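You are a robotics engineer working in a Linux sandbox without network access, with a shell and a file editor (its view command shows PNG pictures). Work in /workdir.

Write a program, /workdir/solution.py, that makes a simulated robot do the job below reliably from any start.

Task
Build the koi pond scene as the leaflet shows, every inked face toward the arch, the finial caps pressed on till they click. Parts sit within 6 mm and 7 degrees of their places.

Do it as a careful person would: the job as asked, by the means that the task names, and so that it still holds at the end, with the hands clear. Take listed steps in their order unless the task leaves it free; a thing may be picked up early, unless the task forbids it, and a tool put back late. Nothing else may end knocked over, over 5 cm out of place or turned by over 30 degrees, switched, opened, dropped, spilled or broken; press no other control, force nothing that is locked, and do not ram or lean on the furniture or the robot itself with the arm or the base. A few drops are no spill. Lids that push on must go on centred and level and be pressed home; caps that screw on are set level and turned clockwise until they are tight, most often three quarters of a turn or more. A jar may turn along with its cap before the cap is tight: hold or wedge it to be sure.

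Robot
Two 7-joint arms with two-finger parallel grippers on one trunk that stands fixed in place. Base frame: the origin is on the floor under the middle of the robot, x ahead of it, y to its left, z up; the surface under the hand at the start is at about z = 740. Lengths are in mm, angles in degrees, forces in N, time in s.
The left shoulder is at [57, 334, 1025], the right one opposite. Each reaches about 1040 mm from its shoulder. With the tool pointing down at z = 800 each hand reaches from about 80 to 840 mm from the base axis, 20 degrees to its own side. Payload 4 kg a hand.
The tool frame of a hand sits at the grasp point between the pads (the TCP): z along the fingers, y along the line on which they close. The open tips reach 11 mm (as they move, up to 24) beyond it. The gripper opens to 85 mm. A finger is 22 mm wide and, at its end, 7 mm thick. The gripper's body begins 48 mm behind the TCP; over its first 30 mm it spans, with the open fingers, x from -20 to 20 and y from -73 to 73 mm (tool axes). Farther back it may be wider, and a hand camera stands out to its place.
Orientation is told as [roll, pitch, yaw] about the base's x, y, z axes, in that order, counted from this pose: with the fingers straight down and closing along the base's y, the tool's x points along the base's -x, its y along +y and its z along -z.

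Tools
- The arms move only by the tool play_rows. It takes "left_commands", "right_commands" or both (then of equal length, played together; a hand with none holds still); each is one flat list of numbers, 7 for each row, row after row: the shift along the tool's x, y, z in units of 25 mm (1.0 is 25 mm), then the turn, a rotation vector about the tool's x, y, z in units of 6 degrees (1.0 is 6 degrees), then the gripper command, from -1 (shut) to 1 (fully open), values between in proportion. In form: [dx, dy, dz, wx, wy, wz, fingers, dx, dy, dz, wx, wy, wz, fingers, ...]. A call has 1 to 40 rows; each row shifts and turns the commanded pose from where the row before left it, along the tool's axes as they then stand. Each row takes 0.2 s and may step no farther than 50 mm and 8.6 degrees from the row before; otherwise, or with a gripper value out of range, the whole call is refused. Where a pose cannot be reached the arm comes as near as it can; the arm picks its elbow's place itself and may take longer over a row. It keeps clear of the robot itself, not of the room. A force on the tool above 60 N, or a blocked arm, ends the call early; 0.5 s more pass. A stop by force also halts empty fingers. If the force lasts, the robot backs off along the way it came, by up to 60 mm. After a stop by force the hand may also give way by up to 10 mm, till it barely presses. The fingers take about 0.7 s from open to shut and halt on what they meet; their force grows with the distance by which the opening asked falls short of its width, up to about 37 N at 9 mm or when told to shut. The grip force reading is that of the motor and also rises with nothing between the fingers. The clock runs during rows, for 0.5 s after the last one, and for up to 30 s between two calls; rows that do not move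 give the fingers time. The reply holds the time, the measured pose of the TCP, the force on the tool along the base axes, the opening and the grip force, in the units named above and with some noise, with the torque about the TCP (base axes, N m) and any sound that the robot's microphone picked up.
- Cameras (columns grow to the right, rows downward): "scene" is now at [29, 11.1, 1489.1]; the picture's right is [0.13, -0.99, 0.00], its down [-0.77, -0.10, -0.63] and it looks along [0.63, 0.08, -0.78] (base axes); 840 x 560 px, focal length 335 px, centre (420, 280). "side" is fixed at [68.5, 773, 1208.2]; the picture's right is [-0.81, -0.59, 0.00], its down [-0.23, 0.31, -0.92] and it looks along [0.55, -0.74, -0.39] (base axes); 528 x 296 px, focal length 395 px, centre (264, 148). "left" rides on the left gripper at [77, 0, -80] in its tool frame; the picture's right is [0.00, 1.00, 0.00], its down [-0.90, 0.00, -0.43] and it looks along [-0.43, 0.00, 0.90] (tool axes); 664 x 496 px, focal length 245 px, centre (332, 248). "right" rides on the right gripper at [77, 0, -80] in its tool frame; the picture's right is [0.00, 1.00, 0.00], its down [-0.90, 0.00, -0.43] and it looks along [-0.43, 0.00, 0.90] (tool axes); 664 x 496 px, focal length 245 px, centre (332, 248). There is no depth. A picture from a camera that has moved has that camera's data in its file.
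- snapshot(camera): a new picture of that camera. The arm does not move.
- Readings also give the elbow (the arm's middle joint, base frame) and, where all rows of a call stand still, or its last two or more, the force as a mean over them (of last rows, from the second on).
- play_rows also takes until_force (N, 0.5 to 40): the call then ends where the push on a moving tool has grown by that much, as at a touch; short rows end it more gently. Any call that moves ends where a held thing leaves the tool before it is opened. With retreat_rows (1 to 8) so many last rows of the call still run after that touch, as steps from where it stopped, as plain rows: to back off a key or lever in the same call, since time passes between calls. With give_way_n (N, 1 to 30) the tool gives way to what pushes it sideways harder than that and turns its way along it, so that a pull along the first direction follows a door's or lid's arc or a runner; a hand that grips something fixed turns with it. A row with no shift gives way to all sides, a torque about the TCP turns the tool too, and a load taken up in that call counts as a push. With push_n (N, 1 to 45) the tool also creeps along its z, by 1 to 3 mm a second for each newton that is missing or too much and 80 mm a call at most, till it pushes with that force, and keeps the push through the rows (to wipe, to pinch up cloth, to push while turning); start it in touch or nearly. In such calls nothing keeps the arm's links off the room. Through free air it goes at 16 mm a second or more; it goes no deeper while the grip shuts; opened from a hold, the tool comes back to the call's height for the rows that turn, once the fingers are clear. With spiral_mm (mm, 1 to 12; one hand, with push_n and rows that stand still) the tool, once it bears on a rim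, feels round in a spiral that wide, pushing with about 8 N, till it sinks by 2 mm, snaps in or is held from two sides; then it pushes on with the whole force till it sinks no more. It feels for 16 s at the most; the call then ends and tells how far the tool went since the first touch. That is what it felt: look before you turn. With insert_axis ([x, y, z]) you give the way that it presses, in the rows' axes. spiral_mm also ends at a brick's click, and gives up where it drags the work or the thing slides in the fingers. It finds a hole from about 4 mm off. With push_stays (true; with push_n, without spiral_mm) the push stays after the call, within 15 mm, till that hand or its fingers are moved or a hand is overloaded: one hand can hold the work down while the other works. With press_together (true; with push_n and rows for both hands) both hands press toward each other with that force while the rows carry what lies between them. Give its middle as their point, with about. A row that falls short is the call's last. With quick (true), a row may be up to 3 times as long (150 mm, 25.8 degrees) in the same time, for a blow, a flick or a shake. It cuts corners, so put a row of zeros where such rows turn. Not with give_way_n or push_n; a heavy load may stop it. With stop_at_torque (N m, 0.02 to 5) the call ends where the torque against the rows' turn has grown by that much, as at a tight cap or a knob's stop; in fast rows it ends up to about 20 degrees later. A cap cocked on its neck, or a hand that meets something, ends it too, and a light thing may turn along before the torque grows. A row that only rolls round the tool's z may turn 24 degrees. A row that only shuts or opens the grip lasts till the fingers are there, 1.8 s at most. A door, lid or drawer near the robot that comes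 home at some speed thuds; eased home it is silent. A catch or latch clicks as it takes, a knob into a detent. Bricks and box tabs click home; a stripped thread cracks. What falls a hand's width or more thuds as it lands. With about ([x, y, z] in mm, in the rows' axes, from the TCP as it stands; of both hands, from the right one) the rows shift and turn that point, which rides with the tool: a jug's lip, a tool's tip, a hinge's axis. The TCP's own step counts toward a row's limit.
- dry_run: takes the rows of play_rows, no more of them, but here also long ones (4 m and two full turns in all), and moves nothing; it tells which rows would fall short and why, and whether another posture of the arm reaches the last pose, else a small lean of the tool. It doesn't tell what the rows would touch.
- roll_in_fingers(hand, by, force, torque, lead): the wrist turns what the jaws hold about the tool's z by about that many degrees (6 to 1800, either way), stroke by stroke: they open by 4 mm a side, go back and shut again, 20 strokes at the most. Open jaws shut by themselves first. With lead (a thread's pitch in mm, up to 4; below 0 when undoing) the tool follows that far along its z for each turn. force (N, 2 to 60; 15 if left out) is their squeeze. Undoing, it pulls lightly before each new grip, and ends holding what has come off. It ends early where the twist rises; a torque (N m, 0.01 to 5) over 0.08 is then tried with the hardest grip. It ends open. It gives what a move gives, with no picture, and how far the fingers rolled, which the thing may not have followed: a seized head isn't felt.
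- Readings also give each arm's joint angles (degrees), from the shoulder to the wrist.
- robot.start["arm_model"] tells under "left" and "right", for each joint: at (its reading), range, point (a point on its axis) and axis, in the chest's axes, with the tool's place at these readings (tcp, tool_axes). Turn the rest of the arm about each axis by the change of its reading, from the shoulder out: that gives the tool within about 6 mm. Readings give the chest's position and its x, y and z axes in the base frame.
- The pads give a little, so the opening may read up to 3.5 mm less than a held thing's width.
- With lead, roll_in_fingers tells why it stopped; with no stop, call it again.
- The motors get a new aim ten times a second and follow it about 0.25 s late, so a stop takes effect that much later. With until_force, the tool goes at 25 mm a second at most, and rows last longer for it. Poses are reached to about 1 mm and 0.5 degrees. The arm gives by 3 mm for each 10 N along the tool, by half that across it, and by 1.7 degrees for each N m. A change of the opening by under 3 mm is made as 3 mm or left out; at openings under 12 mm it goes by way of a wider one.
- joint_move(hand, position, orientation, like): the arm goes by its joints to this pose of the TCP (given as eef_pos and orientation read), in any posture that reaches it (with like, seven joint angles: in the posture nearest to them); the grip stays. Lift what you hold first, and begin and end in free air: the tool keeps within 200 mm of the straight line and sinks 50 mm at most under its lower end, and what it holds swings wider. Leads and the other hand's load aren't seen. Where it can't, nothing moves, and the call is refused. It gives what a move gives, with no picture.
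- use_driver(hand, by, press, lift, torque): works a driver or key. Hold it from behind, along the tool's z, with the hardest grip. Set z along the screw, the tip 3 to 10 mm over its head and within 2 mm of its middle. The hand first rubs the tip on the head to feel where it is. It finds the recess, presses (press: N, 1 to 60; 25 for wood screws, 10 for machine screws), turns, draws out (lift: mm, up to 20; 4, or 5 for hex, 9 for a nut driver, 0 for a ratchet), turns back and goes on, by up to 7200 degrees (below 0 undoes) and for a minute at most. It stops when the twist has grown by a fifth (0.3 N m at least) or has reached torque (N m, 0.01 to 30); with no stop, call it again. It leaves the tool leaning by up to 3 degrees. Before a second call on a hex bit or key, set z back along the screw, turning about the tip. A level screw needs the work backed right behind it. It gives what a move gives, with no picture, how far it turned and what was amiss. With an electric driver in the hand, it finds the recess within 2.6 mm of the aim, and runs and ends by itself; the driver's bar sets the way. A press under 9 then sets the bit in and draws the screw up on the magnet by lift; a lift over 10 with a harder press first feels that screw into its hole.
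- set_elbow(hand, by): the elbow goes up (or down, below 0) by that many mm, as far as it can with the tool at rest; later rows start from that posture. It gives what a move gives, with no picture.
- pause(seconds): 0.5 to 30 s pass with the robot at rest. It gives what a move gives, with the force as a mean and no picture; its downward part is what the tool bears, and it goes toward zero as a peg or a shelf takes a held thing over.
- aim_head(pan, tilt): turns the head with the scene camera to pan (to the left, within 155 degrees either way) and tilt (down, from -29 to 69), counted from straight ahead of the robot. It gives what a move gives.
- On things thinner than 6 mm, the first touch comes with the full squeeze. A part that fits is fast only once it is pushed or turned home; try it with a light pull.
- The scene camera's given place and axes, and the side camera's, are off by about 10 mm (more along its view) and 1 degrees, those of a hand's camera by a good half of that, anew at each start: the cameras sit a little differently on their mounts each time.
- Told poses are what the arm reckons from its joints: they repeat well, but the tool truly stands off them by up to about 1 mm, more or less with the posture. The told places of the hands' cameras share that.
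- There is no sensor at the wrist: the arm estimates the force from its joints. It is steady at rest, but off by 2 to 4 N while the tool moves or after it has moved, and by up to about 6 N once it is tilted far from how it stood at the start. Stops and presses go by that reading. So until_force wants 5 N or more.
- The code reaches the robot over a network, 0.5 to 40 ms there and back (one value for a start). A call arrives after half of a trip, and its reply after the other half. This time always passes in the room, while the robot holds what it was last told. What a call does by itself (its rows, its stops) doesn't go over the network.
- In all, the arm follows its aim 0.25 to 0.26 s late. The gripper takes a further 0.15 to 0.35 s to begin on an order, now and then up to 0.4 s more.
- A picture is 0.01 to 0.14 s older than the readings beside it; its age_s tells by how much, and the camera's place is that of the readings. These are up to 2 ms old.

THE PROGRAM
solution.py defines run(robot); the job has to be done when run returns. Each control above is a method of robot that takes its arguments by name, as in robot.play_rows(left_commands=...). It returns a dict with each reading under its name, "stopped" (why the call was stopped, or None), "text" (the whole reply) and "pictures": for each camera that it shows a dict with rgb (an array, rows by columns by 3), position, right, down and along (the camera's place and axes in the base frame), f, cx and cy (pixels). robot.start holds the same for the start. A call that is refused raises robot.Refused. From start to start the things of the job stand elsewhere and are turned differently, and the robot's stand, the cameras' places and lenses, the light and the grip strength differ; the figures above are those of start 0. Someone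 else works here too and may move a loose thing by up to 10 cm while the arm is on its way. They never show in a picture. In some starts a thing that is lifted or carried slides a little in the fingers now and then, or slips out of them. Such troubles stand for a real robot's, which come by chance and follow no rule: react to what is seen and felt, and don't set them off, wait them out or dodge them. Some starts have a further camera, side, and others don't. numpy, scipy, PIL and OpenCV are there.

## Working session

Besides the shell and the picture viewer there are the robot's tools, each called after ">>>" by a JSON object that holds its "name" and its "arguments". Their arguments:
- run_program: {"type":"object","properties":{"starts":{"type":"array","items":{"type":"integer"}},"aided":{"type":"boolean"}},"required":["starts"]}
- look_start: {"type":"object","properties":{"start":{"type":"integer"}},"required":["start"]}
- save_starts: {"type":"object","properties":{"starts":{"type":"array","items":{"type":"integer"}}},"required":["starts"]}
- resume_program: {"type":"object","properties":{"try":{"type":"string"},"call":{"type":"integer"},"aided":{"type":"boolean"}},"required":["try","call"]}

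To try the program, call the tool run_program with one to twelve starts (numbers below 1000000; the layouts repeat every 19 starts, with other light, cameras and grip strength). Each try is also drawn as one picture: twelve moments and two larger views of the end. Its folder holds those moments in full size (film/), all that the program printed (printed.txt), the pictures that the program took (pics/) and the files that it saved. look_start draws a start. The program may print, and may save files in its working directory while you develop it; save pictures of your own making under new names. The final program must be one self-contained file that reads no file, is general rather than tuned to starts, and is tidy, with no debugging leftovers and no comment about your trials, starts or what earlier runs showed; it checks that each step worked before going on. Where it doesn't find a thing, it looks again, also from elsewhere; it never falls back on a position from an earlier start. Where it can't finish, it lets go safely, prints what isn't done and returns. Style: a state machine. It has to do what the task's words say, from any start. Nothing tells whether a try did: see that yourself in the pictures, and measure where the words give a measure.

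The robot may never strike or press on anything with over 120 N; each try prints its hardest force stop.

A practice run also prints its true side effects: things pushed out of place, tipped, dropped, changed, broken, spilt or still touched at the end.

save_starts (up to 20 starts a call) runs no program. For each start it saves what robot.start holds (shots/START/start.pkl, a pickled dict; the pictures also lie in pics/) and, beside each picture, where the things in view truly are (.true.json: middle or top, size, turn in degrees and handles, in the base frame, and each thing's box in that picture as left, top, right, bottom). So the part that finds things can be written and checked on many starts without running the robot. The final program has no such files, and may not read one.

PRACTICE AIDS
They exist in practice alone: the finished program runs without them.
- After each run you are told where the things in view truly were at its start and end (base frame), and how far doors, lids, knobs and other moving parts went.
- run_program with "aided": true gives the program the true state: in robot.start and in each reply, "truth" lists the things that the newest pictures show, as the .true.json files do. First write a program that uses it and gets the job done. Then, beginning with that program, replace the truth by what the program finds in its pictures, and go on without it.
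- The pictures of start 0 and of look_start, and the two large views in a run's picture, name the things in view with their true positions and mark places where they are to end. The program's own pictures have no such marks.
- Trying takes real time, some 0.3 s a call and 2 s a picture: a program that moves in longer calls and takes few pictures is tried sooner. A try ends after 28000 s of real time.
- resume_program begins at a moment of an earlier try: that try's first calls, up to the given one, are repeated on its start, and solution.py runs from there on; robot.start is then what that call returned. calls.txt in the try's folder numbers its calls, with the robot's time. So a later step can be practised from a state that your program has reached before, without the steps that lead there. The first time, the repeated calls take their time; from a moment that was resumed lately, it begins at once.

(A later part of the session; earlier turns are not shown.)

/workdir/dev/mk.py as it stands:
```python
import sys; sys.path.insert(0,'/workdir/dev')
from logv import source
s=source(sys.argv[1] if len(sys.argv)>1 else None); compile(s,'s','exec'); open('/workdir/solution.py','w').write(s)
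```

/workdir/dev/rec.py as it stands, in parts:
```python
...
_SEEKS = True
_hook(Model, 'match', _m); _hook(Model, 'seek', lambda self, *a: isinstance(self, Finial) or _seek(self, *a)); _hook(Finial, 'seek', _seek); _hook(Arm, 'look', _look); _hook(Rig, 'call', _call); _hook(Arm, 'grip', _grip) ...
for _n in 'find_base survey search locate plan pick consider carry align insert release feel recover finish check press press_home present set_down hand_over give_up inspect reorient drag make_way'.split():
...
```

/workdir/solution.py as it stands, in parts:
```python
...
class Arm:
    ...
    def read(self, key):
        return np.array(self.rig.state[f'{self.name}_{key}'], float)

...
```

```bash
cd /workdir; cat src/d_parts.py src/f_eyes.py
```

```text
# ---------------------------------------------------------------- the kit
# A standing part's frame has its origin in the middle of the tab, level with the top of the board
# that it stands in; x points away from its inked face, y to the left and z up.

TAB = 13.5                                    # how deep the parts stand in their holes
RACK = 3.0                                    # how much lower the racks' tops are than the base's
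MAT = np.array([(-185, -370, -29), (115, 345, -20.0)])   # the plate under the kit, as a box in the base's frame
CLUTTER = np.array([(40, -700, -29), (400, -460, 65.0)])  # where other things may stand, likewise
POST_TOP, PEG_TOP = 115.0, 140.0
BEAM_SIZE = np.array([22.0, 244.0, 16.0])
CAP_RADIUS = 9.7


def mirrored(points):
    return [(-y, z) for y, z in points[::-1]]


def oval(y, z, a, b, start, end):
    return [(y + a * np.cos(t), z + b * np.sin(t)) for t in np.radians(span(start, end, 15))]


def rings(*levels):
    return [(x, y, z) for radius, z in levels for x, y in oval(0, 0, radius, radius, 0, 345)]


def foot(width, tab):
    """A lower edge, from left to right in y, with its tab."""
    side = [(tab / 2 - 1, -TAB), (tab / 2, 3 - TAB), (tab / 2, 0), (width / 2, 0)]
    return mirrored(side) + side


def sky():
    return Flat('beige', [('beige', foot(172, 120) + oval(0, 100, 86, 25.5, 0, 180) + [(-86, 0)])],
                [('sun', oval(-18.5, 93.5, 19, 19, 30, 360))])


def wave(ink, height, scallops):
    crest = [(86 - 172 * t / scallops, height - 10 * abs(np.sin(np.pi * t))) for t in span(0, scallops, 0.125)]
    return Flat(ink, [(ink, crest[-1:] + foot(172, 120) + crest[:1]), (None, crest)], [(ink, [(y, z - 2.8) for y, z in crest])])


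def pebbles():
    ys = span(-80.5, 80.5, 2.3)[::-1]
    tops = [12 + (13 if k % 2 else 10.5) * np.sqrt(np.clip(1 - ((ys - 22 * (k - 3)) / 14.5) ** 2, 0, 1)) for k in range(7)]
    return Flat('grey', [('grey', foot(159, 120) + list(zip(ys, np.max(tops, 0))) + [(-79.5, 0)])])


def koi(ink, fins, rise, facing):
    body = [(5, 42.9), (14, 44.1), (22, 46.6), (27, 50.1), (28.3, 54.3), (27.4, 58.2), (23, 61.6), (17.4, 63.3), (10.8, 63.7), (4, 63.2)]
    lines = [(ink, body), (fins, [(4, 63.2), (-7.2, 64.6), (-7.9, 55.4)]), (ink, [(-7.9, 55.4), (-17.9, 43.2)]),
             (fins, [(-17.9, 43.2), (-29.2, 42.9), (-23.4, 37.4), (-20.9, 27.1), (-16.7, 37.1)]),
             (ink, [(-16.7, 37.1), (-11.4, 40.1), (-5, 41.9)])]
    lines = [(name, [(y, z + rise) for y, z in line]) for name, line in lines]
    lines += [('stalk', [(-5, 41.9 + rise), (-5, 9.5), (-10, 0)]), (ink, foot(20, 16)), ('stalk', [(10, 0), (5, 9.5), (5, 42.9 + rise)])]
    spots = [(fins, oval(y, z + rise, 3.7, 3.7, 0, 360)) for y, z in ((9.7, 58), (-3.8, 53.5))]
    if facing < 0:
        lines, spots = ([(name, mirrored(line)) for name, line in some[::-1]] for some in (lines, spots))
    return Flat(ink, lines, spots)


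def lily():
    petals = [(4, 21), (10.3, 20), (17.3, 23.2), (22, 30.8), (13.4, 31.7), (13.7, 40.8), (5.3, 37.2), (0, 45.8)]
    stem = [(10, 0), (4, 8), (4, 21)]
    return Flat('pink', [('pink', foot(20, 16)), ('reed', stem), ('pink', petals + mirrored(petals[:-1])), ('reed', mirrored(stem))])


def reed():
    blades = [(15.3, 59), (17.6, 86), (5.3, 49), (4.7, 67), (0, 108.5), (-4.9, 67), (-5.9, 58), (-17.4, 94), (-15.7, 63.5), (-11, 0)]
    return Flat('reed', [('reed', foot(22, 16) + blades)])


def post(bottom):
    peg = rings(*[(3.75, z) for z in span(POST_TOP, PEG_TOP - 2, 7)], (2.4, PEG_TOP))
    return Solid(('lacquer', mesh((-7, 7), (-7, 7), (bottom, POST_TOP))), ('peg', peg))


def beam():
    return Solid(('lacquer', mesh((-0.5, 0.5), (-0.5, 0.5), (0, 1)) * BEAM_SIZE))


def cap():
    return Finial(('gold', rings((CAP_RADIUS, 0), (CAP_RADIUS, 7), (CAP_RADIUS, 14), (4, 20))), ('gold', rings((4, 20), (0.7, 26))))


def leaflet_corner():
    """The leaflet's lower right corner, with its drawing of the scene from above."""
    return Flat('white', [(None, [(0, 0), (160, 0), (160, 90), (0, 90), (0, 0)])],
                [('peg', [(152.8, 22), (152.8, 80.5), (68.7, 80.5), (68.7, 22)]), ('red', [(66.5, 21.5), (66.5, 12.5), (155.3, 12.5), (155.3, 21.5)])])


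class Hold(collections.namedtuple('Hold', 'pose width cost kind slant', defaults=[0])):
    """The tool's pose in a part's frame, with the width between the fingers and what speaks against it.

    Its kind is 'usual', 'faces' or 'edges', or 'aside' if it serves only to move the part.
    With a slant the fingers come at that angle to a board's faces, and it turns into line with them as it is lifted.
    """

    def entry(self):
        """The pose at which the fingers shut."""
        return self.pose @ shift(z=TIP - 10) @ spin(x=self.slant) @ shift(z=10 - TIP)

    @property
    def breadth(self):
        """How much room the part then takes between them."""
        return self.width + 0.35 * abs(self.slant)


def pinch(y, z, lean, side):
    """The tool's pose with its fingertips at (0, y, z), closing along x and leaning toward one side."""
    return shift(0, y, z) @ spin(x=-side * lean) @ spin(z=90 * side) @ DOWN @ shift(z=-TIP)


def face_holds(cloud, closing, kind):
    """Holds from all round on the two faces that lie across the y axis of the rotation `closing`."""
    across = cloud @ closing[:, 1]
    width, boxes = np.ptp(across), hand_boxes(np.ptp(across) + 8)
    for angle in range(0, 360, 15):
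        R = closing @ turn((0, angle, 0))
        X = cloud @ R
        face = X[across > across.max() - 0.1]
        for x, depth in mesh(span(face[:, 0].min(), face[:, 0].max(), 7), (11, 20, 31)):
            strip = face[np.abs(face[:, 0] - x) < 11]
            tips = np.array([x, across.max() - width / 2, strip[:, 2].min() + depth])
            pad = strip[strip[:, 2] < tips[2]]
            if len(pad) > 8 and box_gap(boxes, X - tips + (0, 0, TIP), 4) > 3:
                cost = 2 + max(0, 26 - len(pad)) / 6 + norm(pad.mean(0) - face.mean(0)) / 35
                yield Hold(frame(R @ tips, R) @ shift(z=-TIP), width, cost, kind)


def slant_holds(holds, cloud):
    """Holds on a board's faces with the fingers aslant, so that one of them gets under an edge that juts out."""
    for hold, slant in itertools.product(holds, (28, -28)):
        hold = hold._replace(slant=slant, cost=hold.cost + 2)
        if box_gap(hand_boxes(hold.breadth + 4), put(inv(hold.entry), cloud), 1) > 0:
            yield hold


def edge_holds(polygon):
    """Holds on two opposite edges of a board, from either face; the fingertips are level with that face.

    The outline has to be widest well within the pads, since a board creeps out of them where it tapers.
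    """
    rim = np.vstack([polygon, trace(polygon, 1.0)[0]])
    for roll, side in mesh(span(0, 350, 10), (90, -90)):
        R = turn((roll, 0, 0)) @ turn((0, side, 0))
        x, y, _ = (rim @ R).T
        for centre in span(x.min() - 4, x.max() + 4, 3):
            inner, outer = (np.abs(x - centre) < half for half in (8, 13))
            low, high = y[inner].min(), y[inner].max()
            one, other = x[inner & (y < low + 0.3)], x[inner & (y > high - 0.3)]
            skew = max(one.min() - other.max(), other.min() - one.max())
            taper = max(y[outer].max() - high, low - y[outer].min())
            if 7 < high - low < OPEN - 6 and skew < 0.05 * (high - low) and taper < 0.45:
                cost = 3 + abs(centre - x.mean()) / 30 + (high - low) / 60 + 4 * taper - (np.ptp(one) + np.ptp(other)) / 16
                yield Hold(frame(R @ (centre, (low + high) / 2, -Flat.HALF), R) @ shift(z=-tip_at(high - low)), high - low, cost, 'edges')


class Part:
    """A part of the kit and its seat in the base's frame.

    A subclass tells how thick it is between the fingers and how much wider they open, how deep it goes in,
    how it may be held, from where it is watched at its seat and along which axes it may slide in the grip.
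    """
    stage = 0                                 # the parts of earlier stages have to be in before it
    side = 0                                  # of the base, on which its rack stands
    tab = np.zeros((0, 3))                    # points on its tab as it stood in the rack, in the base's frame
    turns = (0,)                              # about z, which make no difference at the seat
    rests = ()                                # how it lies when it is unpacked
    shown = None                              # its looks in the rack, if they differ
    berth = 45                                # how wide it is carried round the parts that are in
    stoop = 0                                 # by how many degrees it leans toward the robot while it is carried
    lay_bys = mesh(-140, span(-280, 120, 80), MAT[1, 2])   # where it may be laid down, in the base's frame
    sure = 0.45                               # the score from which it counts as found where it may be anywhere

    def __init__(self, name, model, seat, hole=None):
        self.name, self.model, self.seat, self.hole = name, model, seat, hole
        self.shown = self.shown or model
        self.seen = None                      # its pose when it was last seen
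        self.near = None                      # where to look for it when it is lost
        self.haunts = []                      # where to look after that
        self.strayed = False                  # whether it may lie any way up
        self.seated = False
        self.failures = 0
        self.shunned = []                     # the arms and their poses with which something went wrong

    def twins(self, pose):
        """The poses that cannot be told from this one."""
        return [pose]

    def lose(self, near):
        self.seen, self.near, self.strayed, self.seated, self.shown = None, near, True, False, self.model


class Cutout(Part):
    """A flat part that waits in a rack on one side of the base."""
    width, spare, depth, spots, berth = 3.0, 17, TAB, [(225, 30, 0)], 14
    play = np.array([0, 3, 3, 3, 0, 0])

    def __init__(self, name, model, hole, side, hold, leans):
        """It is held at the point `hold` of its face; the tool's lean lies between two, the first of them the better."""
        super().__init__(name, model, shift(*HOLES[hole][:2]), hole)
        self.side, self.hold, self.leans = side, hold, np.linspace(*leans, abs(leans[1] - leans[0]) // 4 + 1)

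    def attitudes(self):
        return attitudes(12, span(0, 348, 12)) @ turn((0, -90, 0))

    def usual_holds(self, arm):
        return [Hold(pinch(*self.hold, lean, arm.side), self.width, 0.12 * k, 'usual') for k, lean in enumerate(self.leans) if arm.side == self.side]

    def other_holds(self):
        faces = [hold for side in (90, -90) for hold in face_holds(self.model.cloud, turn((0, 0, side)), 'faces')]
        return [*faces, *slant_holds(faces, self.model.cloud), *edge_holds(self.model.polygon)]


class Backdrop(Cutout):
    """A panel that is too large for the fingers once it lies flat; it is carried leaning toward parts that would catch it."""
    stoop = 4


class Post(Cutout):
    stage, width, spots, berth = 1, 14.0, [(230, 30, 0)], 30
    play = np.array([0.2, 3, 3, 3, 0, 0])
    shown = post(0)

    def attitudes(self):
        return attitudes(8, (0, 30, 60))

    def twins(self, pose):
        return [pose @ spin(z=angle) for angle in ((0, 90, 180, 270) if self.strayed else (0,))]

    def other_holds(self):
        return list(face_holds(self.model.cloud, turn((0, 0, 90)), 'faces'))


class Beam(Part):
    stage, width, spare, depth, spots = 2, BEAM_SIZE[0], 14, PEG_TOP - POST_TOP, [(260, 15, -35), (260, 15, 35)]
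    play = np.array([1, 3, 3, 2, 0, 0.4])
    rests = turn(mesh(0, 0, span(-90, 85, 5)))
    lay_bys = np.vstack([mesh((-50, 10), (-255, 255), -RACK), mesh(-170, (-120, -60, 0), MAT[1, 2])])

    def attitudes(self):
        return attitudes(6, (0, 90)) @ turn((90, 0, 0))

    def twins(self, pose):
        return [pose @ spin(z=angle) @ over for angle in (0, 180) for over in (np.eye(4), shift(z=BEAM_SIZE[2]) @ spin(y=180))]

    def usual_holds(self, arm):
        return [Hold(pinch(0, 2.5 + 11 * np.sin(np.radians(lean)), lean, arm.side), self.width, 0.12 * k, 'usual') for k, lean in enumerate((10, 20, 0))]

    def other_holds(self):
        return [*face_holds(self.model.cloud, turn((0, 0, 90)), 'faces'), *face_holds(self.model.cloud, turn((90, 0, 0)), 'aside')]


class Cap(Part):
    stage, width, spare, depth, spots = 3, 2 * CAP_RADIUS, 9, PEG_TOP - POST_TOP - BEAM_SIZE[2], []
    play = np.array([0.5, 0.5, 3, 0, 0, 0])
    turns, sure = range(-180, 180, 15), 0.65
    rests = np.vstack([turn(mesh(0, 0, span(0, 345, 15) if tilt else 0)) @ turn((0, tilt, 0)) for tilt in Finial.TILTS])

    def attitudes(self):
        return np.vstack([self.rests, attitudes(22.5, (0,))])

    def twins(self, pose):
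        """Its x axis points as far down as it can, unless it stands upright."""
        down = np.degrees(np.arctan2(-pose[2, 1], -pose[2, 0]))
        return [pose @ spin(z=angle) for angle in (range(0, 360, 30) if pose[2, 2] > 0.8 else (down,))]

    def usual_holds(self, arm):
        """Across the cap, leaning toward its point, which faces the hand's camera."""
        return [Hold(shift(CAP_RADIUS - 1.5 - 11 * np.sin(np.radians(lean)), 0, 2 + 11 * np.cos(np.radians(lean))) @ spin(y=lean + 90) @ spin(z=180) @ shift(z=-TIP),
                     self.width, 0.12 * k, 'usual') for k, lean in enumerate((20, 28, 12, 4, 35, 90, 65))]

    @property
    def other_holds(self):
        """For a cap that lies awkwardly: from above and all round, best across its axis; it may stick out of the fingers."""
        pose, holds = spin(y=np.degrees(np.arccos(np.clip(self.seen[2, 2], -1, 1)))) @ shift(z=-Finial.HEART), []
        floor = put(pose, self.model.cloud)[:, 2].min()
        for yaw, lean, aside in mesh(0 if pose[2, 2] > 0.8 else span(0, 345, 15), (0, 25, -25), (0, 6, -6, 12, -12)):
            T = spin(z=yaw) @ shift(aside, 0, floor + 1.5 + 11 * abs(np.sin(np.radians(lean)))) @ DOWN @ spin(y=lean)
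            x, y, z = put(inv(T) @ pose, self.model.cloud).T
            y = y[(np.abs(x) < 11) & (z < 0)]
            if len(y) > 20 and np.ptp(y) > 17:
                cost = 1 + min(5 * abs(T[:3, 1] @ pose[:3, 2]), 4) + abs(aside) / 6 + abs(lean) / 20
                holds.append(Hold(inv(pose) @ T @ shift(0, (y.min() + y.max()) / 2, -TIP), np.ptp(y), cost, 'aside'))
        return holds


def kit():
    """The parts in the leaflet's order."""
    reeds, lilies, posts, caps = reed(), lily(), post(-TAB), cap()
    return [Cutout('left reed', reeds, 5, -1, (0, 58), (25, 57)),
            Cutout('right reed', reeds, 6, -1, (0, 62), (4, 32)),
            Backdrop('sky', sky(), 0, 1, (8, 98), (20, 44)),
            Cutout('blue wave', wave('blue', 70, 4), 1, 1, (75, 35), (60, 48)),
            Cutout('orange koi', koi('orange', 'white', 18, -1), 7, -1, (0, 66), (12, 48)),
            Cutout('white koi', koi('white', 'sun', 18, 1), 8, -1, (0, 66), (4, 36)),
            Cutout('teal wave', wave('teal', 52.5, 5), 2, 1, (70, 28), (54, 46)),
            Cutout('yellow koi', koi('yellow', 'white', 0, -1), 9, -1, (0, 48), (12, 48)),
            Cutout('red koi', koi('red', 'white', 0, 1), 10, -1, (0, 48), (4, 36)),
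            Cutout('green wave', wave('green', 36.5, 6), 3, 1, (0, 21), (2, 14)),
            Cutout('left lily', lilies, 11, -1, (0, 27), (8, 40)),
            Cutout('right lily', lilies, 12, -1, (0, 27), (4, 36)),
            Cutout('pebbles', pebbles(), 4, 1, (62, 9), (24, 40)),
            Post('left post', posts, 13, -1, (0, 80), (12, 48)),
            Post('right post', posts, 14, -1, (0, 80), (4, 28)),
            Beam('beam', beam(), shift(SOCKETS[0][0], 0, POST_TOP)),
            Cap('left cap', caps, shift(*SOCKETS[0], POST_TOP + BEAM_SIZE[2])),
            Cap('right cap', caps, shift(*SOCKETS[1], POST_TOP + BEAM_SIZE[2]))]


# ---------------------------------------------------------------- looking for things

FOUND = 0.38                                  # the score from which a match counts
ANY_WAY = np.full(6, 4.0)                     # how a loose thing may be moved for a closer fit
ON_GROUND = np.array([3, 3, 0, 0, 0, 3.0])    # the same if it lies at a known height


class Scout:
    """Finds the base and the parts with the hands' cameras."""
    BASE_VIEWS = [(0, 0, (330, 62, 0)), (230, 0, (500, 38, 0)), (200, 110, (480, 42, 0)), (200, -110, (480, 42, 0))]
    RACK_VIEWS = [(-10, 250, (330, 45, 0)), (60, 280, (230, 50, -10)), (20, 250, (300, 35, 20)), (-50, 250, (300, 55, -20)), (0, 300, (420, 50, 0))]
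    GROUND_VIEWS = [(-150, -120, (330, 65, 0)), (130, -250, (300, 75, 0)), (-150, 150, (330, 65, 0)), (-120, -380, (330, 70, 0)),
                    (0, -130, (280, 80, 0)), (0, 140, (280, 80, 0)), (50, -420, (330, 70, 0)), (0, 400, (330, 70, 0))]

    def __init__(self, scene, pilot):
        self.scene, self.pilot, self.rig = scene, pilot, scene.rig

    def look_at(self, point, spots, subject=None):
        """Pictures of a point from the free hand on its side."""
        arm = self.rig.left if put(inv(self.scene.base), point)[1] > 60 else self.rig.right
        poses = [looking(point, *spot) for spot in spots]
        own, other = (max(map(one.stretch, poses)) for one in (arm, self.rig.other(arm)))
        if self.scene.holder is arm or own > max(REACH[1] - 30, other + 120):
            arm = self.rig.other(arm)
        self.pilot.make_room(arm, *poses)
        return [view for view in (self.pilot.watch(arm, point, spot, subject) for spot in spots) if view]

    def seek(self, views, part, turns, low, high, free=ANY_WAY):
        """The part's pose within a region, as Model.sweep takes it, or None."""
        hidden = self.scene.sight(part)
        for pose, score in part.model.seek(views, turns, low, high, free, hidden, [self.scene.taken(view, part) for view in views]):
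            if score > part.sure and self.scene.admits(part, pose):
                return self.settle(views, part, part.model.faced(views, pose, hidden))
        return None

    def settle(self, views, part, pose):
        """Pictures tell a lying board's tilt poorly: gives the pose in which it rests, if they agree with that."""
        rest, hidden = self.scene.settled(part, pose), self.scene.sight(part)
        if rest is pose or part is self.scene.held:
            return pose
        rest = self.scene.settled(part, part.model.refine(views, rest, part.play, hidden))
        agrees = part.model.agreement(views, rest, hidden) > part.model.agreement(views, pose, hidden) - 0.1
        return rest if agrees and apart(pose, rest)[1] < 15 else pose

    def follow_base(self):
        """Makes sure of the base's place; True if it has been moved, and then what waits about it is found anew."""
        scene, tracker, old, rough = self.scene, self.rig.tracker, self.scene.base, None
        arm = self.rig.left if scene.holder is self.rig.right else self.rig.right
        self.pilot.park(self.rig.other(arm))
        if scene.holder:
            self.pilot.travel(scene.holder, [self.pilot.lay_by(scene.holder, scene.holder.pose)])
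        tracker.loosen(2, 0.5)
        for x, y, spot in self.BASE_VIEWS:
            view, scene.jolted = self.pilot.watch(arm, put(old, (x, y, 0)), spot), False
            rough = None if not view or tracker.agrees else self.find_moved_base(view)
            if view and tracker.agrees or rough is not None:
                break
        if rough is None or norm(rough - tracker.x[Tracker.BASE]) < 4:
            return False
        tracker.move_base(rough)
        tracker.update(arm, view)
        scene.forget(old)
        for spot in (300, 62, 0), (280, 45, 15 * arm.side):
            self.pilot.watch(arm, scene.base[:3, 3], spot)
        for side in arm.side, -arm.side:
            self.scan_rack(side)
        self.scan_ground(self.GROUND_VIEWS[:3])
        return True

    def find_moved_base(self, view):
        """The base's rough place from its slots or, once they are hidden, from the sky; or None."""
        rough, sky = find_base(view, self.scene.top), next(part for part in self.scene.parts if part.name == 'sky')
        if rough is not None or not sky.seated:
            return rough

        def hidden(view, X):
            return (X[:, 2] < self.scene.top + 50) | behind_hands(view, X)
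        foot, reach = put(self.scene.pose(sky), (0, 0, -TAB)), np.array([200, 280, 0.5])
        pose, score = sky.model.seek([view], turn(mesh(0, 0, span(-32, 32, 4))), foot - reach, foot + reach, ON_GROUND, hidden, [np.False_])[0]
        return np.r_[(pose @ inv(sky.seat))[:3, 3], turn_of(pose)[2]] if score > 0.6 else None

    def scan_rack(self, side):
        """Finds the parts that stand in the rack on one side of the base."""
        parts = [part for part in self.scene.parts if part.side == side and self.scene.pose(part) is None]
        for x, y, spot in self.RACK_VIEWS:
            if all(part.seen is not None for part in parts):
                break
            for view, part in itertools.product(self.look_at(put(self.scene.base, (x, y * side, 35)), [spot]), parts[::-1]):
                if part.seen is None:
                    part.seen = self.find_standing(view, part)
        found = [part for part in parts if part.seen is not None]
        for first, second in itertools.combinations(found, 2):
            if first.model is second.model and first.seen[1, 3] > second.seen[1, 3]:
                first.seen, second.seen = second.seen, first.seen     # the outer twin goes to the far seat
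        for part in found:
            self.scene.note_slot(part)

    def find_standing(self, view, part):
        """Where a part stands in its rack, or None."""
        taken = cKDTree([pose[:3, 3] for _, pose in self.scene.known()] or [(0, 0, 0)])
        batches = [self.scene.base @ twist(mesh(x + span(-45, 45, 2.5), part.side * (y + span(-45, 45, 2.5)), -RACK, 0, 0, 0))
                   for x in (-160, -70, 20, 110) for y in (175, 265, 355)]
        batches = [poses[taken.query(poses[:, :3, 3])[0] > 35] for poses in batches]
        pose, score = part.shown.match([view], batches, np.array([3, 3, 0, 0, 0, 0]), self.scene.sight(part, self.scene.top - RACK))
        return pose if score > FOUND else None

    def scan_ground(self, views):
        """Looks for the beam and the caps from one place after the other, till all are known."""
        for x, y, spot in views:
            parts = [part for part in self.scene.parts if len(part.rests) and self.scene.pose(part) is None]
            point = put(self.scene.base, (x, y, -BASE_SIZE[2]))
            for view, part in itertools.product(self.look_at(point, [spot]) if parts else (), parts):
                reach = np.array([150, 230, 0]) + part.model.size / 2 * np.array([1, 1, 0])
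                part.seen = self.seek([view], part, part.rests, point - reach, point + reach, ON_GROUND)

    def find_leaflet(self):
        """Measures where the leaflet stands; till then the hands keep far from it."""
        base, corner = self.scene.base, leaflet_corner()
        batches = [base @ twist(mesh(span(115, 230, 2), span(-310, -80, 2), MAT[0, 2], 0, 0, yaw)) @ spin(y=30) for yaw in span(-9, 9, 3)]
        for view in self.look_at(put(base, (160, -180, 0)), [(300, 72, 0)]):
            pose, score = corner.match([view], batches, np.array([1, 3, 1, 0.2, 0.2, 1]), lambda view, X: np.zeros(len(X), bool))
            if score > 0.5:
                self.scene.leaflet = inv(base) @ pose, 4

    def find_again(self, view, part, reach):
        """Looks for a part within some mm of where it was last seen, at the same height; True if it is there."""
        loose, R, steps = part.strayed or len(part.rests), part.seen[:3, :3], span(-reach, reach, 1.5)
        free = ON_GROUND * (1, 1, 1, 1, 1, 1 if loose else 0.1)
        rise = 0 if loose else self.scene.top - RACK - part.seen[2, 3]
        pose, score = part.shown.match([view], [twist(mesh(steps, steps, rise, 0, 0, 0)) @ part.seen], np.r_[free[:3] @ R ** 2, free[3:] @ R ** 2],
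                                       self.scene.sight(part, -np.inf if loose else self.scene.top - RACK))
        if score > FOUND:
            part.seen = pose
        return score > FOUND

    def find_in_rack(self, part):
        """Takes a close look at a part in its rack; True if it is there."""
        spots = (220, 45, 0), (250, 55, -25 * part.side)
        there = any(self.find_again(view, part, 15) for spot in spots for view in self.look_at(put(part.seen, part.model.middle), [spot], part))
        if there:
            self.scene.note_slot(part)
        return there

    def find_loose(self, part, point):
        """The pose of a part that lies, leans or stands about a point, or None."""
        distance, ground = np.clip(part.model.size + 170, 200, 280), self.scene.top + MAT[0, 2]
        spots = [(distance, 82, 0), (distance, 52, 55), (distance, 35, 0), (distance, 52, -55)][:4 if part.strayed else 2]
        views = self.look_at(np.r_[point[:2], ground + (40 if part.strayed else 15)], spots)
        reach = 100 + part.model.size / 2
        if len(views) < 2:
            return None
        for low, high in ((-2, 60), (60, 170)) if part.strayed else ((-1, 11),):
            pose = self.seek(views, part, part.attitudes() if part.strayed else part.rests, np.r_[point[:2] - reach, ground + low],
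                             np.r_[point[:2] + reach, ground + high], ANY_WAY if part.strayed else ON_GROUND + (0, 0, 3, 0, 0, 0))
            if pose is not None:
                return pose
        return self.find_seated(views[-2], part) if norm(put(inv(self.scene.base @ part.seat), point)[:2]) < 60 else None

    def haunts(self, near):
        """Points about which a lost part may lie, the likeliest first."""
        base = self.scene.base
        around = put(inv(base), near) + np.array([(-70, 0, 0), (-40, 140, 0), (-40, -140, 0), (90, 0, 0)])
        around[:, 0] = around[:, 0].clip(-190, 130)
        return [*put(base, around), *sorted(put(base, mesh((-140, 60), span(-450, 450, 180), 0)), key=lambda point: norm(point - near))]

    def find_seated(self, view, part):
        """Where a picture shows the part at its seat, or None."""
        seat, hidden = self.scene.base @ part.seat, self.scene.sight(part, self.scene.top)
        low, high = (part.model.match([view], [seat @ twist(mesh(0, span(-3, 3, 1.5), heights, 0, 0, 0))], part.play, hidden)
                     for heights in (0, span(4, 14, 2)))
        pose, score = high if high[1] > low[1] + 0.15 else low
        return pose if score > FOUND else None

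    def gauge(self, views, least):
        """Measures how far the held part has slid between the fingers; False if no match gets the least score."""
        part, tool, hidden = self.scene.held, self.scene.holder.pose, self.scene.sight(self.scene.held, self.scene.top)
        pad = shift(z=TIP - 8)
        step, found = np.clip(200 / part.model.size, 1, 5), []
        for far, wide, bonus in (4.5, 3 * step, 0.04), (18, 24, 0):
            slides = span(-far, far, 1.5 if far < 5 else 2)
            batches = [tool @ pad @ twist(mesh(slides, 0, slides, 0, roll, 0)) @ inv(self.scene.grasp @ pad) for roll in span(-wide, wide, step)]
            pose, score = part.model.match(views, batches, part.play, hidden)
            found.append((score + bonus, pose))
            if score > FOUND + 0.1:
                break
        score, pose = max(found, key=lambda match: match[0])
        if score > least:
            self.scene.grasp = inv(part.model.faced(views, pose, hidden) if part.strayed else pose) @ tool
        return score > least

    def gauge_afresh(self, views):
        """Measures how the held part sits in the fingers, however it may have tipped."""
        part, tool = self.scene.held, self.scene.holder.pose
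        pose = self.scene.pose(part)
        X = put(pose, part.model.cloud)
        turns = turn(mesh(*[(-10, 0, 10)] * 3))[:, None] @ turn(np.outer(span(-75, 75, 15), tool[:3, 1])) @ pose[:3, :3]
        margin = part.model.size / 2
        pose = self.seek(views, part, turns.reshape(-1, 3, 3), X.min(0) - margin, np.r_[X.max(0)[:2] + margin, X[:, 2].min() + 40])
        if pose is None:
            raise Trouble(f'the {part.name} is not seen in the fingers')
        self.scene.grasp = inv(pose) @ tool
```

```bash
cd /workdir; sed -n 270,302p src/e_scene.py; sed -i "s/lambda self, r, arm, goal: r and note('    unrolled'/lambda self, r, arm, goal, *a: r and note('    unrolled'/" dev/rec.py; cd dev; export OMP_NUM_THREADS=1 OPENBLAS_NUM_THREADS=1; (timeout 560 python fake.py 0,12 > ../tmp/fa.txt 2>&1 &) ; timeout 560 python fake.py 9,7 > ../tmp/fb.txt 2>&1; sleep 15; tail -20 ../tmp/fa.txt ../tmp/fb.txt; grep -c unrolled ../tmp/f{0,12,9,7}_0/notes.txt
```

```text
                    break
            else:
                arm.raise_elbow()
                return True
            if arm.rig.state['stopped'] or norm(arm.read('wrist_force')) > 10:
                goals[:], self.scene.jolted = [T for T in goals if T is not goal], True
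                arm.steer(between(arm.pose, start, 30 / max(apart(arm.pose, start)[0], 30)), step=8)
        return False

    def lay_by(self, arm, orientation=spin(y=-10) @ DOWN):
        """A pose high on the arm's own side, with the tool turned as given; a load stays well over the table."""
        x, y, z = self.scene.base[:3, 3] if self.scene.rig.tracker.placed else (600, 0, 770)
        T = frame((0, 0, z + 320), orientation[:3, :3])
        if self.scene.holder is arm:
            return shift(min(x - 90, 520), arm.side * max(250, arm.side * y + 220), -60) @ T
        return shift(np.clip(x - 200, 330, 420), arm.side * max(380, arm.side * y + 300)) @ frame(-put(T, (0, 0, -WRIST / 3)) * (1, 1, 0)) @ T

    def withdraw(self, arm):
        """Rises into free air; False if there is no way."""
        home, now = self.lay_by(arm), arm.pose
        if now[2, 3] > home[2, 3] - 70 and self.scene.holder is not arm or norm((now - home)[:3, 3]) < 20:
            return True
        turns = [between(now, home, t) for t in (0, 0.3, 0.6, 1)]
        return self.reach(arm, [self.lay_by(arm, T) for T in turns] + [frame((*now[:2, 3], home[2, 3] - 60), T[:3, :3]) for T in turns], arm.opening)

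    def unroll(self, arm, goal, least=120, most=180):
        """Rolls the hand in free air, if the last joint is far from an angle, of the most given, that it needs at a pose."""
        wanted = arm.best_posture(goal)[0][6]
        if arm.wound or abs(wanted) > most or abs(wanted - arm.read('joint angles')[6]) < least or not self.withdraw(arm):
            return False
        roll = (np.clip(wanted, -140, 140) - arm.read('joint angles')[6]) * np.sign(arm.joints()[1][6] @ arm.pose[:3, 2])
        done = all(arm.go(arm.pose @ spin(z=roll / 2)) for _ in range(2))
        self.scene.check_hold()
../tmp/f0_0/notes.txt:3
../tmp/f12_0/notes.txt:0
../tmp/f9_0/notes.txt:17
../tmp/f7_0/notes.txt:1
tail: option used in invalid context -- 2
```

```bash
cd /workdir; cat tmp/fa.txt tmp/fb.txt | cut -c1-250; grep -n -B3 -A2 unrolled tmp/f9_0/notes.txt | cut -c1-170 | head -90
```

```text
0 0 t 720 real 108 swings 1 noroute 0 | The scene is built. |  []
12 0 t 742 real 128 swings 5 noroute 10 | The scene is built. |  []
9 0 t 913 real 156 swings 0 noroute 3 | The scene is built. |  []
7 0 t 688 real 117 swings 1 noroute 0 | The scene is built. |  []
1-   0    0.0 FIND_BASE   real 0
2:   6    9.6     unrolled right
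3-  10   13.7   look right #1 100 100 [665.  50. 769.   0.] err [0. 0. 0.] q [  2  27 -61  85  30  77 130]
4-  10   13.7 SURVEY   real 0
--
29-  47   39.9   look right #10 100 100 [665.  50. 769.   0.] err [0. 0. 0.] q [-13  66 -52  66  -5  49  83]
30-  51   42.4   look right #11 100 100 [665.  50. 769.   0.] err [0. 0. 0.] q [ 18  61 -27  38  11  76  57]
31-  57   47.8   look left #12 100 100 [665.  50. 769.   0.] err [0. 0. 0.] q [ 16  49 -27  56  22  77 141]
32:  61   59.3     unrolled left
33-  65   62.4   look left #13 100 100 [665.  50. 769.   0.] err [0. 0. 0.] q [   0   33  -22   90    2   41 -148]
34:  69   70.3     unrolled left
35-  73   74.8   look left #14 100 100 [665.  50. 769.   0.] err [0. 0. 0.] q [ 24  46 -37  87  65  61  73]
36-  77   77.3   look left #15 100 100 [665.  50. 769.   0.] err [0. 0. 0.] q [  6  39 -36 112  95  30  80]
--
449- 592  590.2 PLAN beam  real 104
450- 592  590.2   plan left usual  w 22.0 off 0 tips [0.   0.   4.41] z [ 0.    0.17 -0.98] part [-158.7    -8.53  -20.      0.      0.    180.  ]
451- 592  590.2 PICK beam  real 104
452: 596  601.5     unrolled left
453- 600  605.0   look left #94 100 100 [665.  50. 769.   0.] err [0. 0. 0.] q [  19   52  -38   77   38   71 -153]
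454- 600  605.0     match beam 1 0.80 [-158.7    -8.53  -20.      0.      0.      0.  ]
--
476- 627  635.8     match beam 1 0.80 [-76.    0.  115.8  -0.   -0.   -0. ]
477- 627  635.8 LOCATE left cap  real 108
478- 632  640.6   look right #100 100 100 [665.  50. 769.   0.] err [0. 0. 0.] q [ -1  62 -44  55  29  90 146]
479: 636  651.9     unrolled right
480- 640  655.0   look right #101 100 100 [665.  50. 769.   0.] err [0. 0. 0.] q [   8   33   -3  102  -12   37 -127]
481- 640  655.0     seek cap 2 0.80 [-113.91 -203.95  -10.3    23.87   87.68  -23.87] low 0.0 real 109
--
493- 656  675.9     grip right 28.9 28.9 0.0
494- 657  677.2 LOCATE left cap  real 120
495- 663  684.1   look right #103 100 100 [665.  50. 769.   0.] err [0. 0. 0.] q [-18  68 -73  70  51  95 133]
496: 667  694.2     unrolled right
497- 671  697.1   look right #104 100 100 [665.  50. 769.   0.] err [0. 0. 0.] q [  -8   29  -14  110   -6   34 -124]
498- 671  697.1     seek cap 2 0.80 [-146.5  -291.26  -10.3   -46.72   80.93   46.72] low 0.0 real 121
--
500- 671  697.1   plan right usual  w 19.4 off 0 tips [ 4.44  0.   12.34] z [-0.17 -0.3  -0.94] part [-146.5  -291.26  -10.3   -46.72   80.93   46.72]
501- 671  697.1 PICK left cap  real 122
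502- 674  697.1     no route right [-136.23 -273.47   67.81] slack 163
503: 678  703.0     unrolled right
504- 682  706.3   look right #105 100 100 [665.  50. 769.   0.] err [0. 0. 0.] q [  7  50 -26  79  31  75  19]
505- 682  706.3     match cap 1 0.80 [-146.5  -291.26  -10.3   -46.72   80.93   46.72]
--
526- 712  736.6   look right #109 100 100 [665.  50. 769.   0.] err [0. 0. 0.] q [ -5  64 -67  43  59  90 147]
527- 712  736.6     seek cap 1 0.80 [ 194.28 -317.21  -19.3  -114.88   22.95  114.88] low -9.0 real 135
528- 712  736.6 LOCATE right cap  real 135
529: 716  747.1     unrolled right
530- 720  750.8   look right #110 100 100 [665.  50. 769.   0.] err [0. 0. 0.] q [ -12   70  -31   30   12   71 -125]
531- 720  750.8 SEARCH right cap  real 135
532: 724  760.3     unrolled right
533- 728  763.8   look right #111 100 100 [665.  50. 769.   0.] err [0. 0. 0.] q [ -6  49 -78  86  47  84 107]
534- 728  763.8     seek cap 1 0.00 [-318.9 -368.9  -20.     0.     0.     0. ] low 0.0 real 136
535- 732  766.7   look right #112 100 100 [665.  50. 769.   0.] err [0. 0. 0.] q [ -6  65 -70  43  62  91 146]
536- 732  766.7     seek cap 1 0.80 [ 194.28 -317.21  -19.3  -114.88   22.95  114.88] low -9.0 real 137
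537- 732  766.7 LOCATE right cap  real 137
538: 736  776.8     unrolled right
539- 740  780.5   look right #113 100 100 [665.  50. 769.   0.] err [0. 0. 0.] q [ -12   70  -32   30   13   71 -125]
540- 740  780.5 SEARCH right cap  real 137
541: 744  790.0     unrolled right
542- 748  793.5   look right #114 100 100 [665.  50. 769.   0.] err [0. 0. 0.] q [ -6  50 -80  86  49  85 106]
543- 748  793.5     seek cap 1 0.00 [-318.9 -368.9  -20.     0.     0.     0. ] low 0.0 real 138
544- 752  796.4   look right #115 100 100 [665.  50. 769.   0.] err [0. 0. 0.] q [ -6  66 -72  43  64  91 146]
545- 752  796.4     seek cap 1 0.80 [ 194.28 -317.21  -19.3  -114.88   22.95  114.88] low -9.0 real 139
546- 752  796.4 LOCATE right cap  real 139
547: 756  806.5     unrolled right
548- 760  810.2   look right #116 100 100 [665.  50. 769.   0.] err [0. 0. 0.] q [ -12   70  -32   30   13   71 -125]
549- 760  810.2 SEARCH right cap  real 140
550: 764  819.7     unrolled right
551- 768  823.2   look right #117 100 100 [665.  50. 769.   0.] err [0. 0. 0.] q [ -6  50 -81  86  50  86 105]
552- 768  823.2     seek cap 1 0.00 [-318.9 -368.9  -20.     0.     0.     0. ] low 0.0 real 140
553- 772  826.1   look right #118 100 100 [665.  50. 769.   0.] err [0. 0. 0.] q [ -6  66 -73  43  65  92 146]
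554- 772  826.1     seek cap 1 0.80 [ 194.28 -317.21  -19.3  -114.88   22.95  114.88] low -9.0 real 141
555- 772  826.1 LOCATE right cap  real 141
556: 776  836.2     unrolled right
557- 780  839.9   look right #119 100 100 [665.  50. 769.   0.] err [0. 0. 0.] q [ -12   70  -32   30   13   71 -125]
558- 780  839.9 SEARCH right cap  real 142
559: 784  849.4     unrolled right
560- 788  852.9   look right #120 100 100 [665.  50. 769.   0.] err [0. 0. 0.] q [ -6  51 -82  86  50  86 104]
561- 788  852.9     seek cap 1 0.00 [-318.9 -368.9  -20.     0.     0.     0. ] low 0.0 real 142
562- 792  855.8   look right #121 100 100 [665.  50. 769.   0.] err [0. 0. 0.] q [ -6  66 -74  43  66  92 146]
563- 792  855.8     seek cap 1 0.80 [ 194.28 -317.21  -19.3  -114.88   22.95  114.88] low -9.0 real 143
564: 796  866.3     unrolled right
565- 800  869.6   look right #122 100 100 [665.  50. 769.   0.] err [0. 0. 0.] q [ -12   60  -32   46   19   71 -133]
566: 804  878.9     unrolled right
567- 808  882.4   look right #123 100 100 [665.  50. 769.   0.] err [0. 0. 0.] q [-27  61 -69  90  88  56 114]
568- 812  885.5   look right #124 100 100 [665.  50. 769.   0.] err [0. 0. 0.] q [ -1  69 -61  38  68  89  94]
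```

```bash
cd /workdir/dev; export OMP_NUM_THREADS=1 OPENBLAS_NUM_THREADS=1; cat j9.py; cat t16.py; R=../runs/030_start7; (timeout 500 python t16.py $R/seek109_7.pkl $R/seek517_15.pkl $R/seek591_17.pkl > ../tmp/fa.txt 2>&1 &); timeout 500 python t16.py $R/seek968_21.pkl $R/seek1032_23.pkl $R/seek1744_31.pkl > ../tmp/fb.txt 2>&1; sleep 5; cat ../tmp/fa.txt ../tmp/fb.txt | cut -c1-300
```

```text
# deliberate drops at given places (|y| of the part from the base's middle, rise of the opened hand)
DROP={'left reed':[(150,30)],'sky':[(200,0),(130,35)],'white koi':[(90,25)],'yellow koi':[(30,25)],'red koi':[(220,25)],'green wave':[(60,25)],'left lily':[(40,25)],'right lily':[(70,25)],'pebbles':[(50,25)]}; SKIP=(13,14); MOST_FAILURES=8; BUDGET=52*60
def setup(job):
    call=job.rig.call
    for k in SKIP: job.scene.parts[k].failures=99
    def wrapped(tool,**kw):
        if _tm.time()-_T0>BUDGET: raise SystemExit
        s=job.scene; key=s.holder and s.holder.name+'_commands'
        if tool=='play_rows' and key in kw and DROP.get(s.held.name) and 'until_force' not in kw:
            rows=np.reshape(kw[key],(-1,7)); n=s.held.name; y,up=DROP[n][0]; T=s.holder.pose
            for k,r in enumerate(rows):
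                T=T@twist(np.r_[r[:3]*25,r[3:6]*6])
                if r[6]<-.9 and abs(rel(T@inv(s.grasp))[1])<y and (abs(rel(T@inv(s.grasp))[1]-rel(s.holder.pose@inv(s.grasp))[1])>3):
                    DROP[n].pop(0); w=2*(s.width+7)/85-1; z=[0.]*6; more=rows[k+1:k+5].copy(); more[:,6]=w
                    if up: call(tool,**{key:rows[:k+1].ravel().tolist()+(z+[w])*3+(list(T[2,:3]*up/50)+[0,0,0,w])*2})
                    else: call(tool,**{key:rows[:k+1].ravel().tolist()+more.ravel().tolist()})
                    call(tool,**{key:(z+[-1.])*2}); note('DROPPED',n,rel(T@inv(s.grasp))[:3].round(),'op',s.holder.opening)
                    job.rig.state={**job.rig.state,'stopped':'the held thing left the tool' if s.holder.opening<1 else 'stop'}; return job.rig.state
        return call(tool,**kw)
    job.rig.call=wrapped
def main(job):
    try: job.run()
    except SystemExit: note('BUDGET')
from sk import *
import cProfile,pstats
for f in sys.argv[1:]:
    job,views,d=load(f); part=job.part; P=job.scout.settle(views,part,d['found'][0]); part.seen=P; part.failures=0; pl=job.planner; t0=time.time(); part.other_holds; t1=time.time()
    c=pl.taking(P); t2=time.time(); dr=job.planner.dragging(); t3=time.time()
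    print(f,part.name,ns['rel'](P).round(),'holds %.1fs taking %.1fs drag %.1fs'%(t1-t0,t2-t1,t3-t2), c and (c[0].name,c[1].kind,c[1].slant,round(c[1].width),c[3],ns['rel'](c[2]@c[1].entry@shift(z=24))[:3].round(),(c[2]@c[1].entry)[:3,2].round(2)), dr and (dr[0].name,dr[2][:2,3].round()),flush=True)
../runs/030_start7/seek109_7.pkl left reed [  47. -132.  -15.   -0.   94.    4.] holds 1.6s taking 1.2s drag 1.9s None ('right', array([30.,  0.]))
../runs/030_start7/seek517_15.pkl white koi [ -4. -87.   1.   0. -90.   0.] holds 1.4s taking 7.9s drag 31.1s ('right', 'edges', 0, 10, 0, array([-34., -87.,   3.]), array([-0., -0., -1.])) ('right', array([-80.,   0.]))
../runs/030_start7/seek591_17.pkl white koi [-78.  14.   1.  45.  82. -45.] holds 1.5s taking 7.9s drag 38.6s ('left', 'edges', 0, 57, 0, array([-43., -31.,  -2.]), array([-0.,  0., -1.])) ('right', array([ 0., 30.]))
../runs/030_start7/seek968_21.pkl red koi [-162. -179.  -19.    6.   90.   -6.] holds 1.1s taking 2.5s drag 2.0s ('right', 'edges', 0, 59, 0, array([-117., -184.,  -22.]), array([-0.,  0., -1.])) ('right', array([ 0., 30.]))
../runs/030_start7/seek1032_23.pkl red koi [-122.  -80.  -13.  -63.   54.   34.] holds 1.0s taking 4.7s drag 19.8s ('right', 'edges', 0, 78, np.float64(1.4500000000000028), array([-99., -61., -11.]), array([ 0.49, -0.03, -0.87])) ('right', array([ 21., -21.]))
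../runs/030_start7/seek1744_31.pkl right lily [ -84.  -57.    7.   36. -103.   -8.] holds 0.7s taking 14.5s drag 57.1s ('right', 'edges', 0, 58, 0, array([-97., -61.,  -2.]), array([ 0.18,  0.48, -0.86])) ('right', array([-21., -21.]))
```

```bash
cd /workdir/dev; sed -i "2s/.*/DROP={'left reed':[(170,30)],'right reed':[(90,25)],'orange koi':[(70,25)],'white koi':[(140,25)],'yellow koi':[(30,25)],'red koi':[(100,25)],'left lily':[(90,25)],'right lily':[(160,25)],'pebbles':[(110,25)]}; SKIP=(13,14); BUDGET=50*60/" j9.py; python mk.py j9.py; python -c "import ast;ast.parse(open('../solution.py').read())"
```

```text
(no output)
```

>>> {"name": "run_program", "arguments": {"starts": [44]}}

```text
start 44: the program ran to its end; ended at 2380 s after 1749 calls; force stops 0; side effects: pond koi yellow is still touched; picture: runs/031_start44/film.png
truly, at the start (base frame, mm): sky panel middle [700.0, 255.0, 822.0], turned -90.0 degrees; reed cutout middle [700.0, -174.0, 813.0], turned -90.0 degrees; reed cutout middle [700.0, -334.0, 813.0], turned -90.0 degrees; wave panel middle [640.0, 255.0, 794.0], turned -90.0 degrees; koi cutout middle [625.0, -335.0, 801.0], turned -90.0 degrees; koi cutout middle [625.0, -165.0, 801.0], turned -90.0 degrees; wave panel middle [580.0, 255.0, 786.0], turned -90.0 degrees; koi cutout middle [625.0, -249.0, 792.0], turned -90.0 degrees; koi cutout middle [550.0, -335.0, 792.0], turned -90.0 degrees; wave panel middle [520.0, 255.0, 778.0], turned -90.0 degrees; lily cutout middle [550.0, -170.0, 782.0], turned -90.0 degrees; lily cutout middle [550.0, -250.0, 782.0], turned -90.0 degrees; pebble panel middle [460.0, 255.0, 771.0], turned -90.0 degrees; arch post middle [700.0, -228.0, 829.0], turned -90.0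 degrees; arch post middle [700.0, -282.0, 829.0], turned -90.0 degrees; arch beam middle [468.0, 0.0, 757.0], turned -90.0 degrees
truly, at the end (base frame, mm): sky panel middle [705.0, -1.0, 825.0], turned -93.0 degrees; reed cutout middle [690.0, 60.0, 816.0], turned -93.0 degrees; reed cutout middle [683.0, -60.0, 816.0], turned -93.0 degrees; wave panel middle [668.0, 1.0, 797.0], turned -93.0 degrees; koi cutout middle [650.0, 34.0, 804.0], turned -93.0 degrees; koi cutout middle [564.0, -35.0, 789.0], turned -93.0 degrees; wave panel middle [618.0, -2.0, 770.0], turned -85.0 degrees; koi cutout middle [612.0, 54.0, 811.0], turned -93.0 degrees; koi cutout middle [550.0, -335.0, 792.0], turned -90.0 degrees; wave panel middle [520.0, 255.0, 778.0], turned -90.0 degrees; lily cutout middle [550.0, -170.0, 782.0], turned -90.0 degrees; lily cutout middle [550.0, -250.0, 782.0], turned -90.0 degrees; pebble panel middle [460.0, 255.0, 771.0], turned -90.0 degrees; arch post middle [700.0, -228.0, 829.0], turned -90.0 degrees; arch post middle [700.0, -282.0, 829.0], turned -90.0 degrees; arch beam middle [468.0, 0.0, 757.0], turned -90.0 degrees
Trouble: the left reed slipped out.
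Trouble: the left reed does not go in.
Trouble: the left reed does not go in.
Trouble: the free hand missed the left reed.
Trouble: the free hand missed the left reed.
Trouble: the free hand missed the left reed.
Trouble: the free hand missed the left reed.
Trouble: the right reed slipped out.
Trouble: the right reed slipped out.
Trouble: the orange koi slipped out.
Trouble: the white koi slipped out.
Trouble: the yellow koi slipped out.
Trouble: the yellow koi does not go in.
Trouble: the yellow koi does not go in.
Trouble: the yellow koi does not go in.
Trouble: the yellow koi does not go in.
Trouble: there is no way to the seat of the yellow koi.
Trouble: there is no way to the seat of the yellow koi.
solution.py:1571: UserWarning: Gimbal lock detected. Setting third angle to zero since it is not possible to uniquely determine all angles.
  done = any(min(ease, margin) > 2 and arm.swing(shift(z=rise) @ start, q) for rise in (0, 80, 150) for start, q, margin in starts)
Trouble: the yellow koi cannot be held out.
```

```bash
cd /workdir/dev; cat n.sh; sh n.sh 031_start44 0 620 | sed 's/ | ELBOW [a-z]*//g; s/ | no route [lr] \[[^]]*\]/ nr/g' | cut -c1-420
```

```text
python nl.py "$@" | sed 's/ | plan \([a-z]*\) usual[^|]*|/ \1 |/; s/ | \(PLAN\|CONSIDER\|CARRY\|RELEASE\|CHECK\|PICK\)@[0-9]*//g; s/the commanded pose is now th[e]*//; s/\(no route [lr]\)[a-z]* \(\[[^]]*\]\) slack [-0-9]*\( | no route [lr][^|]*[0-9]\)*/\1 \2/g; s/ | INSERT@[0-9]*/ I/g; s/ | ALIGN@[0-9]*/ A/g; s/stopped in row \([0-9]*\) ([a-z]* hand)/row \1/' | cut -c1-900
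 | FIND_BASE@0 | SWING left | SWING right | SURVEY@8 0.82 0.73 0.67 0.67 0.74 0.52 0.67 0.56 0.53 0.26 0.44 | seek beam 1 0.73 [-147 -0.1 -20 0 0 0.2] low -0.3 | seek cap 1 0.78 [-163 -338 -8 -26 87 26] low 2.3 | seek cap 1 0.55 [-133 -171 -11 -56 77 56] low -0.3 | seek cap 1 0.59 [164 -461 -10 -126 3.2 126] low -0.0 0.91 0.97 0.81 0.90 0.90 0.77
84 LOCATE left reed 0.37 0.43 right | DROPPED left reed [35 -165 68] op 0.0
103 RECOVER left reed the left reed slipped out
103 LOCATE left reed | unrolled right | unrolled right | seek reed 4 0.67 [42 -166 9 -2.5 36 -9.1] low 16.6 | plan right faces -28 w 3.0 off -6.5 tips [0 -2.8 79] z [-0.4 0.5 -0.8] part [42 -166 9 -2.5 36 -9.1] A 0.73 I A 0.67 I 0.73 A 0.72 I | REORIENT@165 | FOLLOW@172 A 0.71 I 0.78 A 0.75 I A 0.76 I A 0.74 I A 0.69 I 0.74 A 0.73 I
232 RECOVER left reed the left reed does not go in A 0.69 I 0.75 A 0.65 I 0.75 A 0.71 I | REORIENT@269 | FOLLOW@276 A 0.68 I 0.74 A 0.74 I A 0.71 I A 0.72 I A 0.73 I A 0.71 I
339 RECOVER left reed the left reed does not go in | REORIENT@339 | FOLLOW@346
346 PRESENT left reed | seek reed 2 0.73 [-69 37 125 57 4.5 2.3] low 132.6 | HAND_OVER@358 nr | unrolled left
369 RECOVER left reed the free hand missed the left reed
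369 PRESENT left reed | unrolled left | seek reed 2 0.73 [-70 43 151 -8.8 127 -127] low 153.8 | HAND_OVER@384 | left {} row 1: the held thing left the tool;  [] F [0.6, 1.6, -0.5] op 6.5 z 929.5
391 RECOVER left reed the free hand missed the left reed
391 PRESENT left reed | seek reed 2 0.83 [-64 45 257 -9.9 111 -137] low 266.3 | HAND_OVER@405 nr | SWING left | left {} row 1: the held thing left the tool;  [] F [2.7, -0.4, -0.7] op 6.1 z 1035.9
416 RECOVER left reed the free hand missed the left reed | REORIENT@416 | unrolled left | FOLLOW@425
425 PRESENT left reed nr | unrolled right | seek reed 2 0.76 [-70 47 201 74 14 0.6] low 210.1 | HAND_OVER@442 | unrolled left
450 RECOVER left reed the free hand missed the left reed
450 PRESENT left reed nr | SWING left | seek reed 2 0.71 [-68 43 288 2.6 134 -99] low 268.3 | HAND_OVER@477 | right {} None ['heard: thud'] F [-0.1, 3.5, -0.7] op 14.8 z 1038.0
486 PRESENT left reed | unrolled right | seek reed 2 0.66 [-58 47 198 5.5 -104 137] low 207.0 | HAND_OVER@499 | unrolled right nr | unrolled right A 0.61 I 0.52 0.56 0.56
535 LOCATE right reed 0.01 0.02 | FOLLOW@551 | unrolled right | unrolled right | seek reed 4 0.19 [-6.7 -86 75 57 -136 -97] low 42.5 | seek reed 4 0.30 [139 -281 115 121 30 77] low 91.2
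575 SEARCH right reed | unrolled right | unrolled right | seek reed 4 0.23 [-0.5 44 -26 46 -17 26] low -19.5 | seek reed 4 0.29 [61 -249 130 117 27 87] low 118.2 | unrolled right | unrolled right
```

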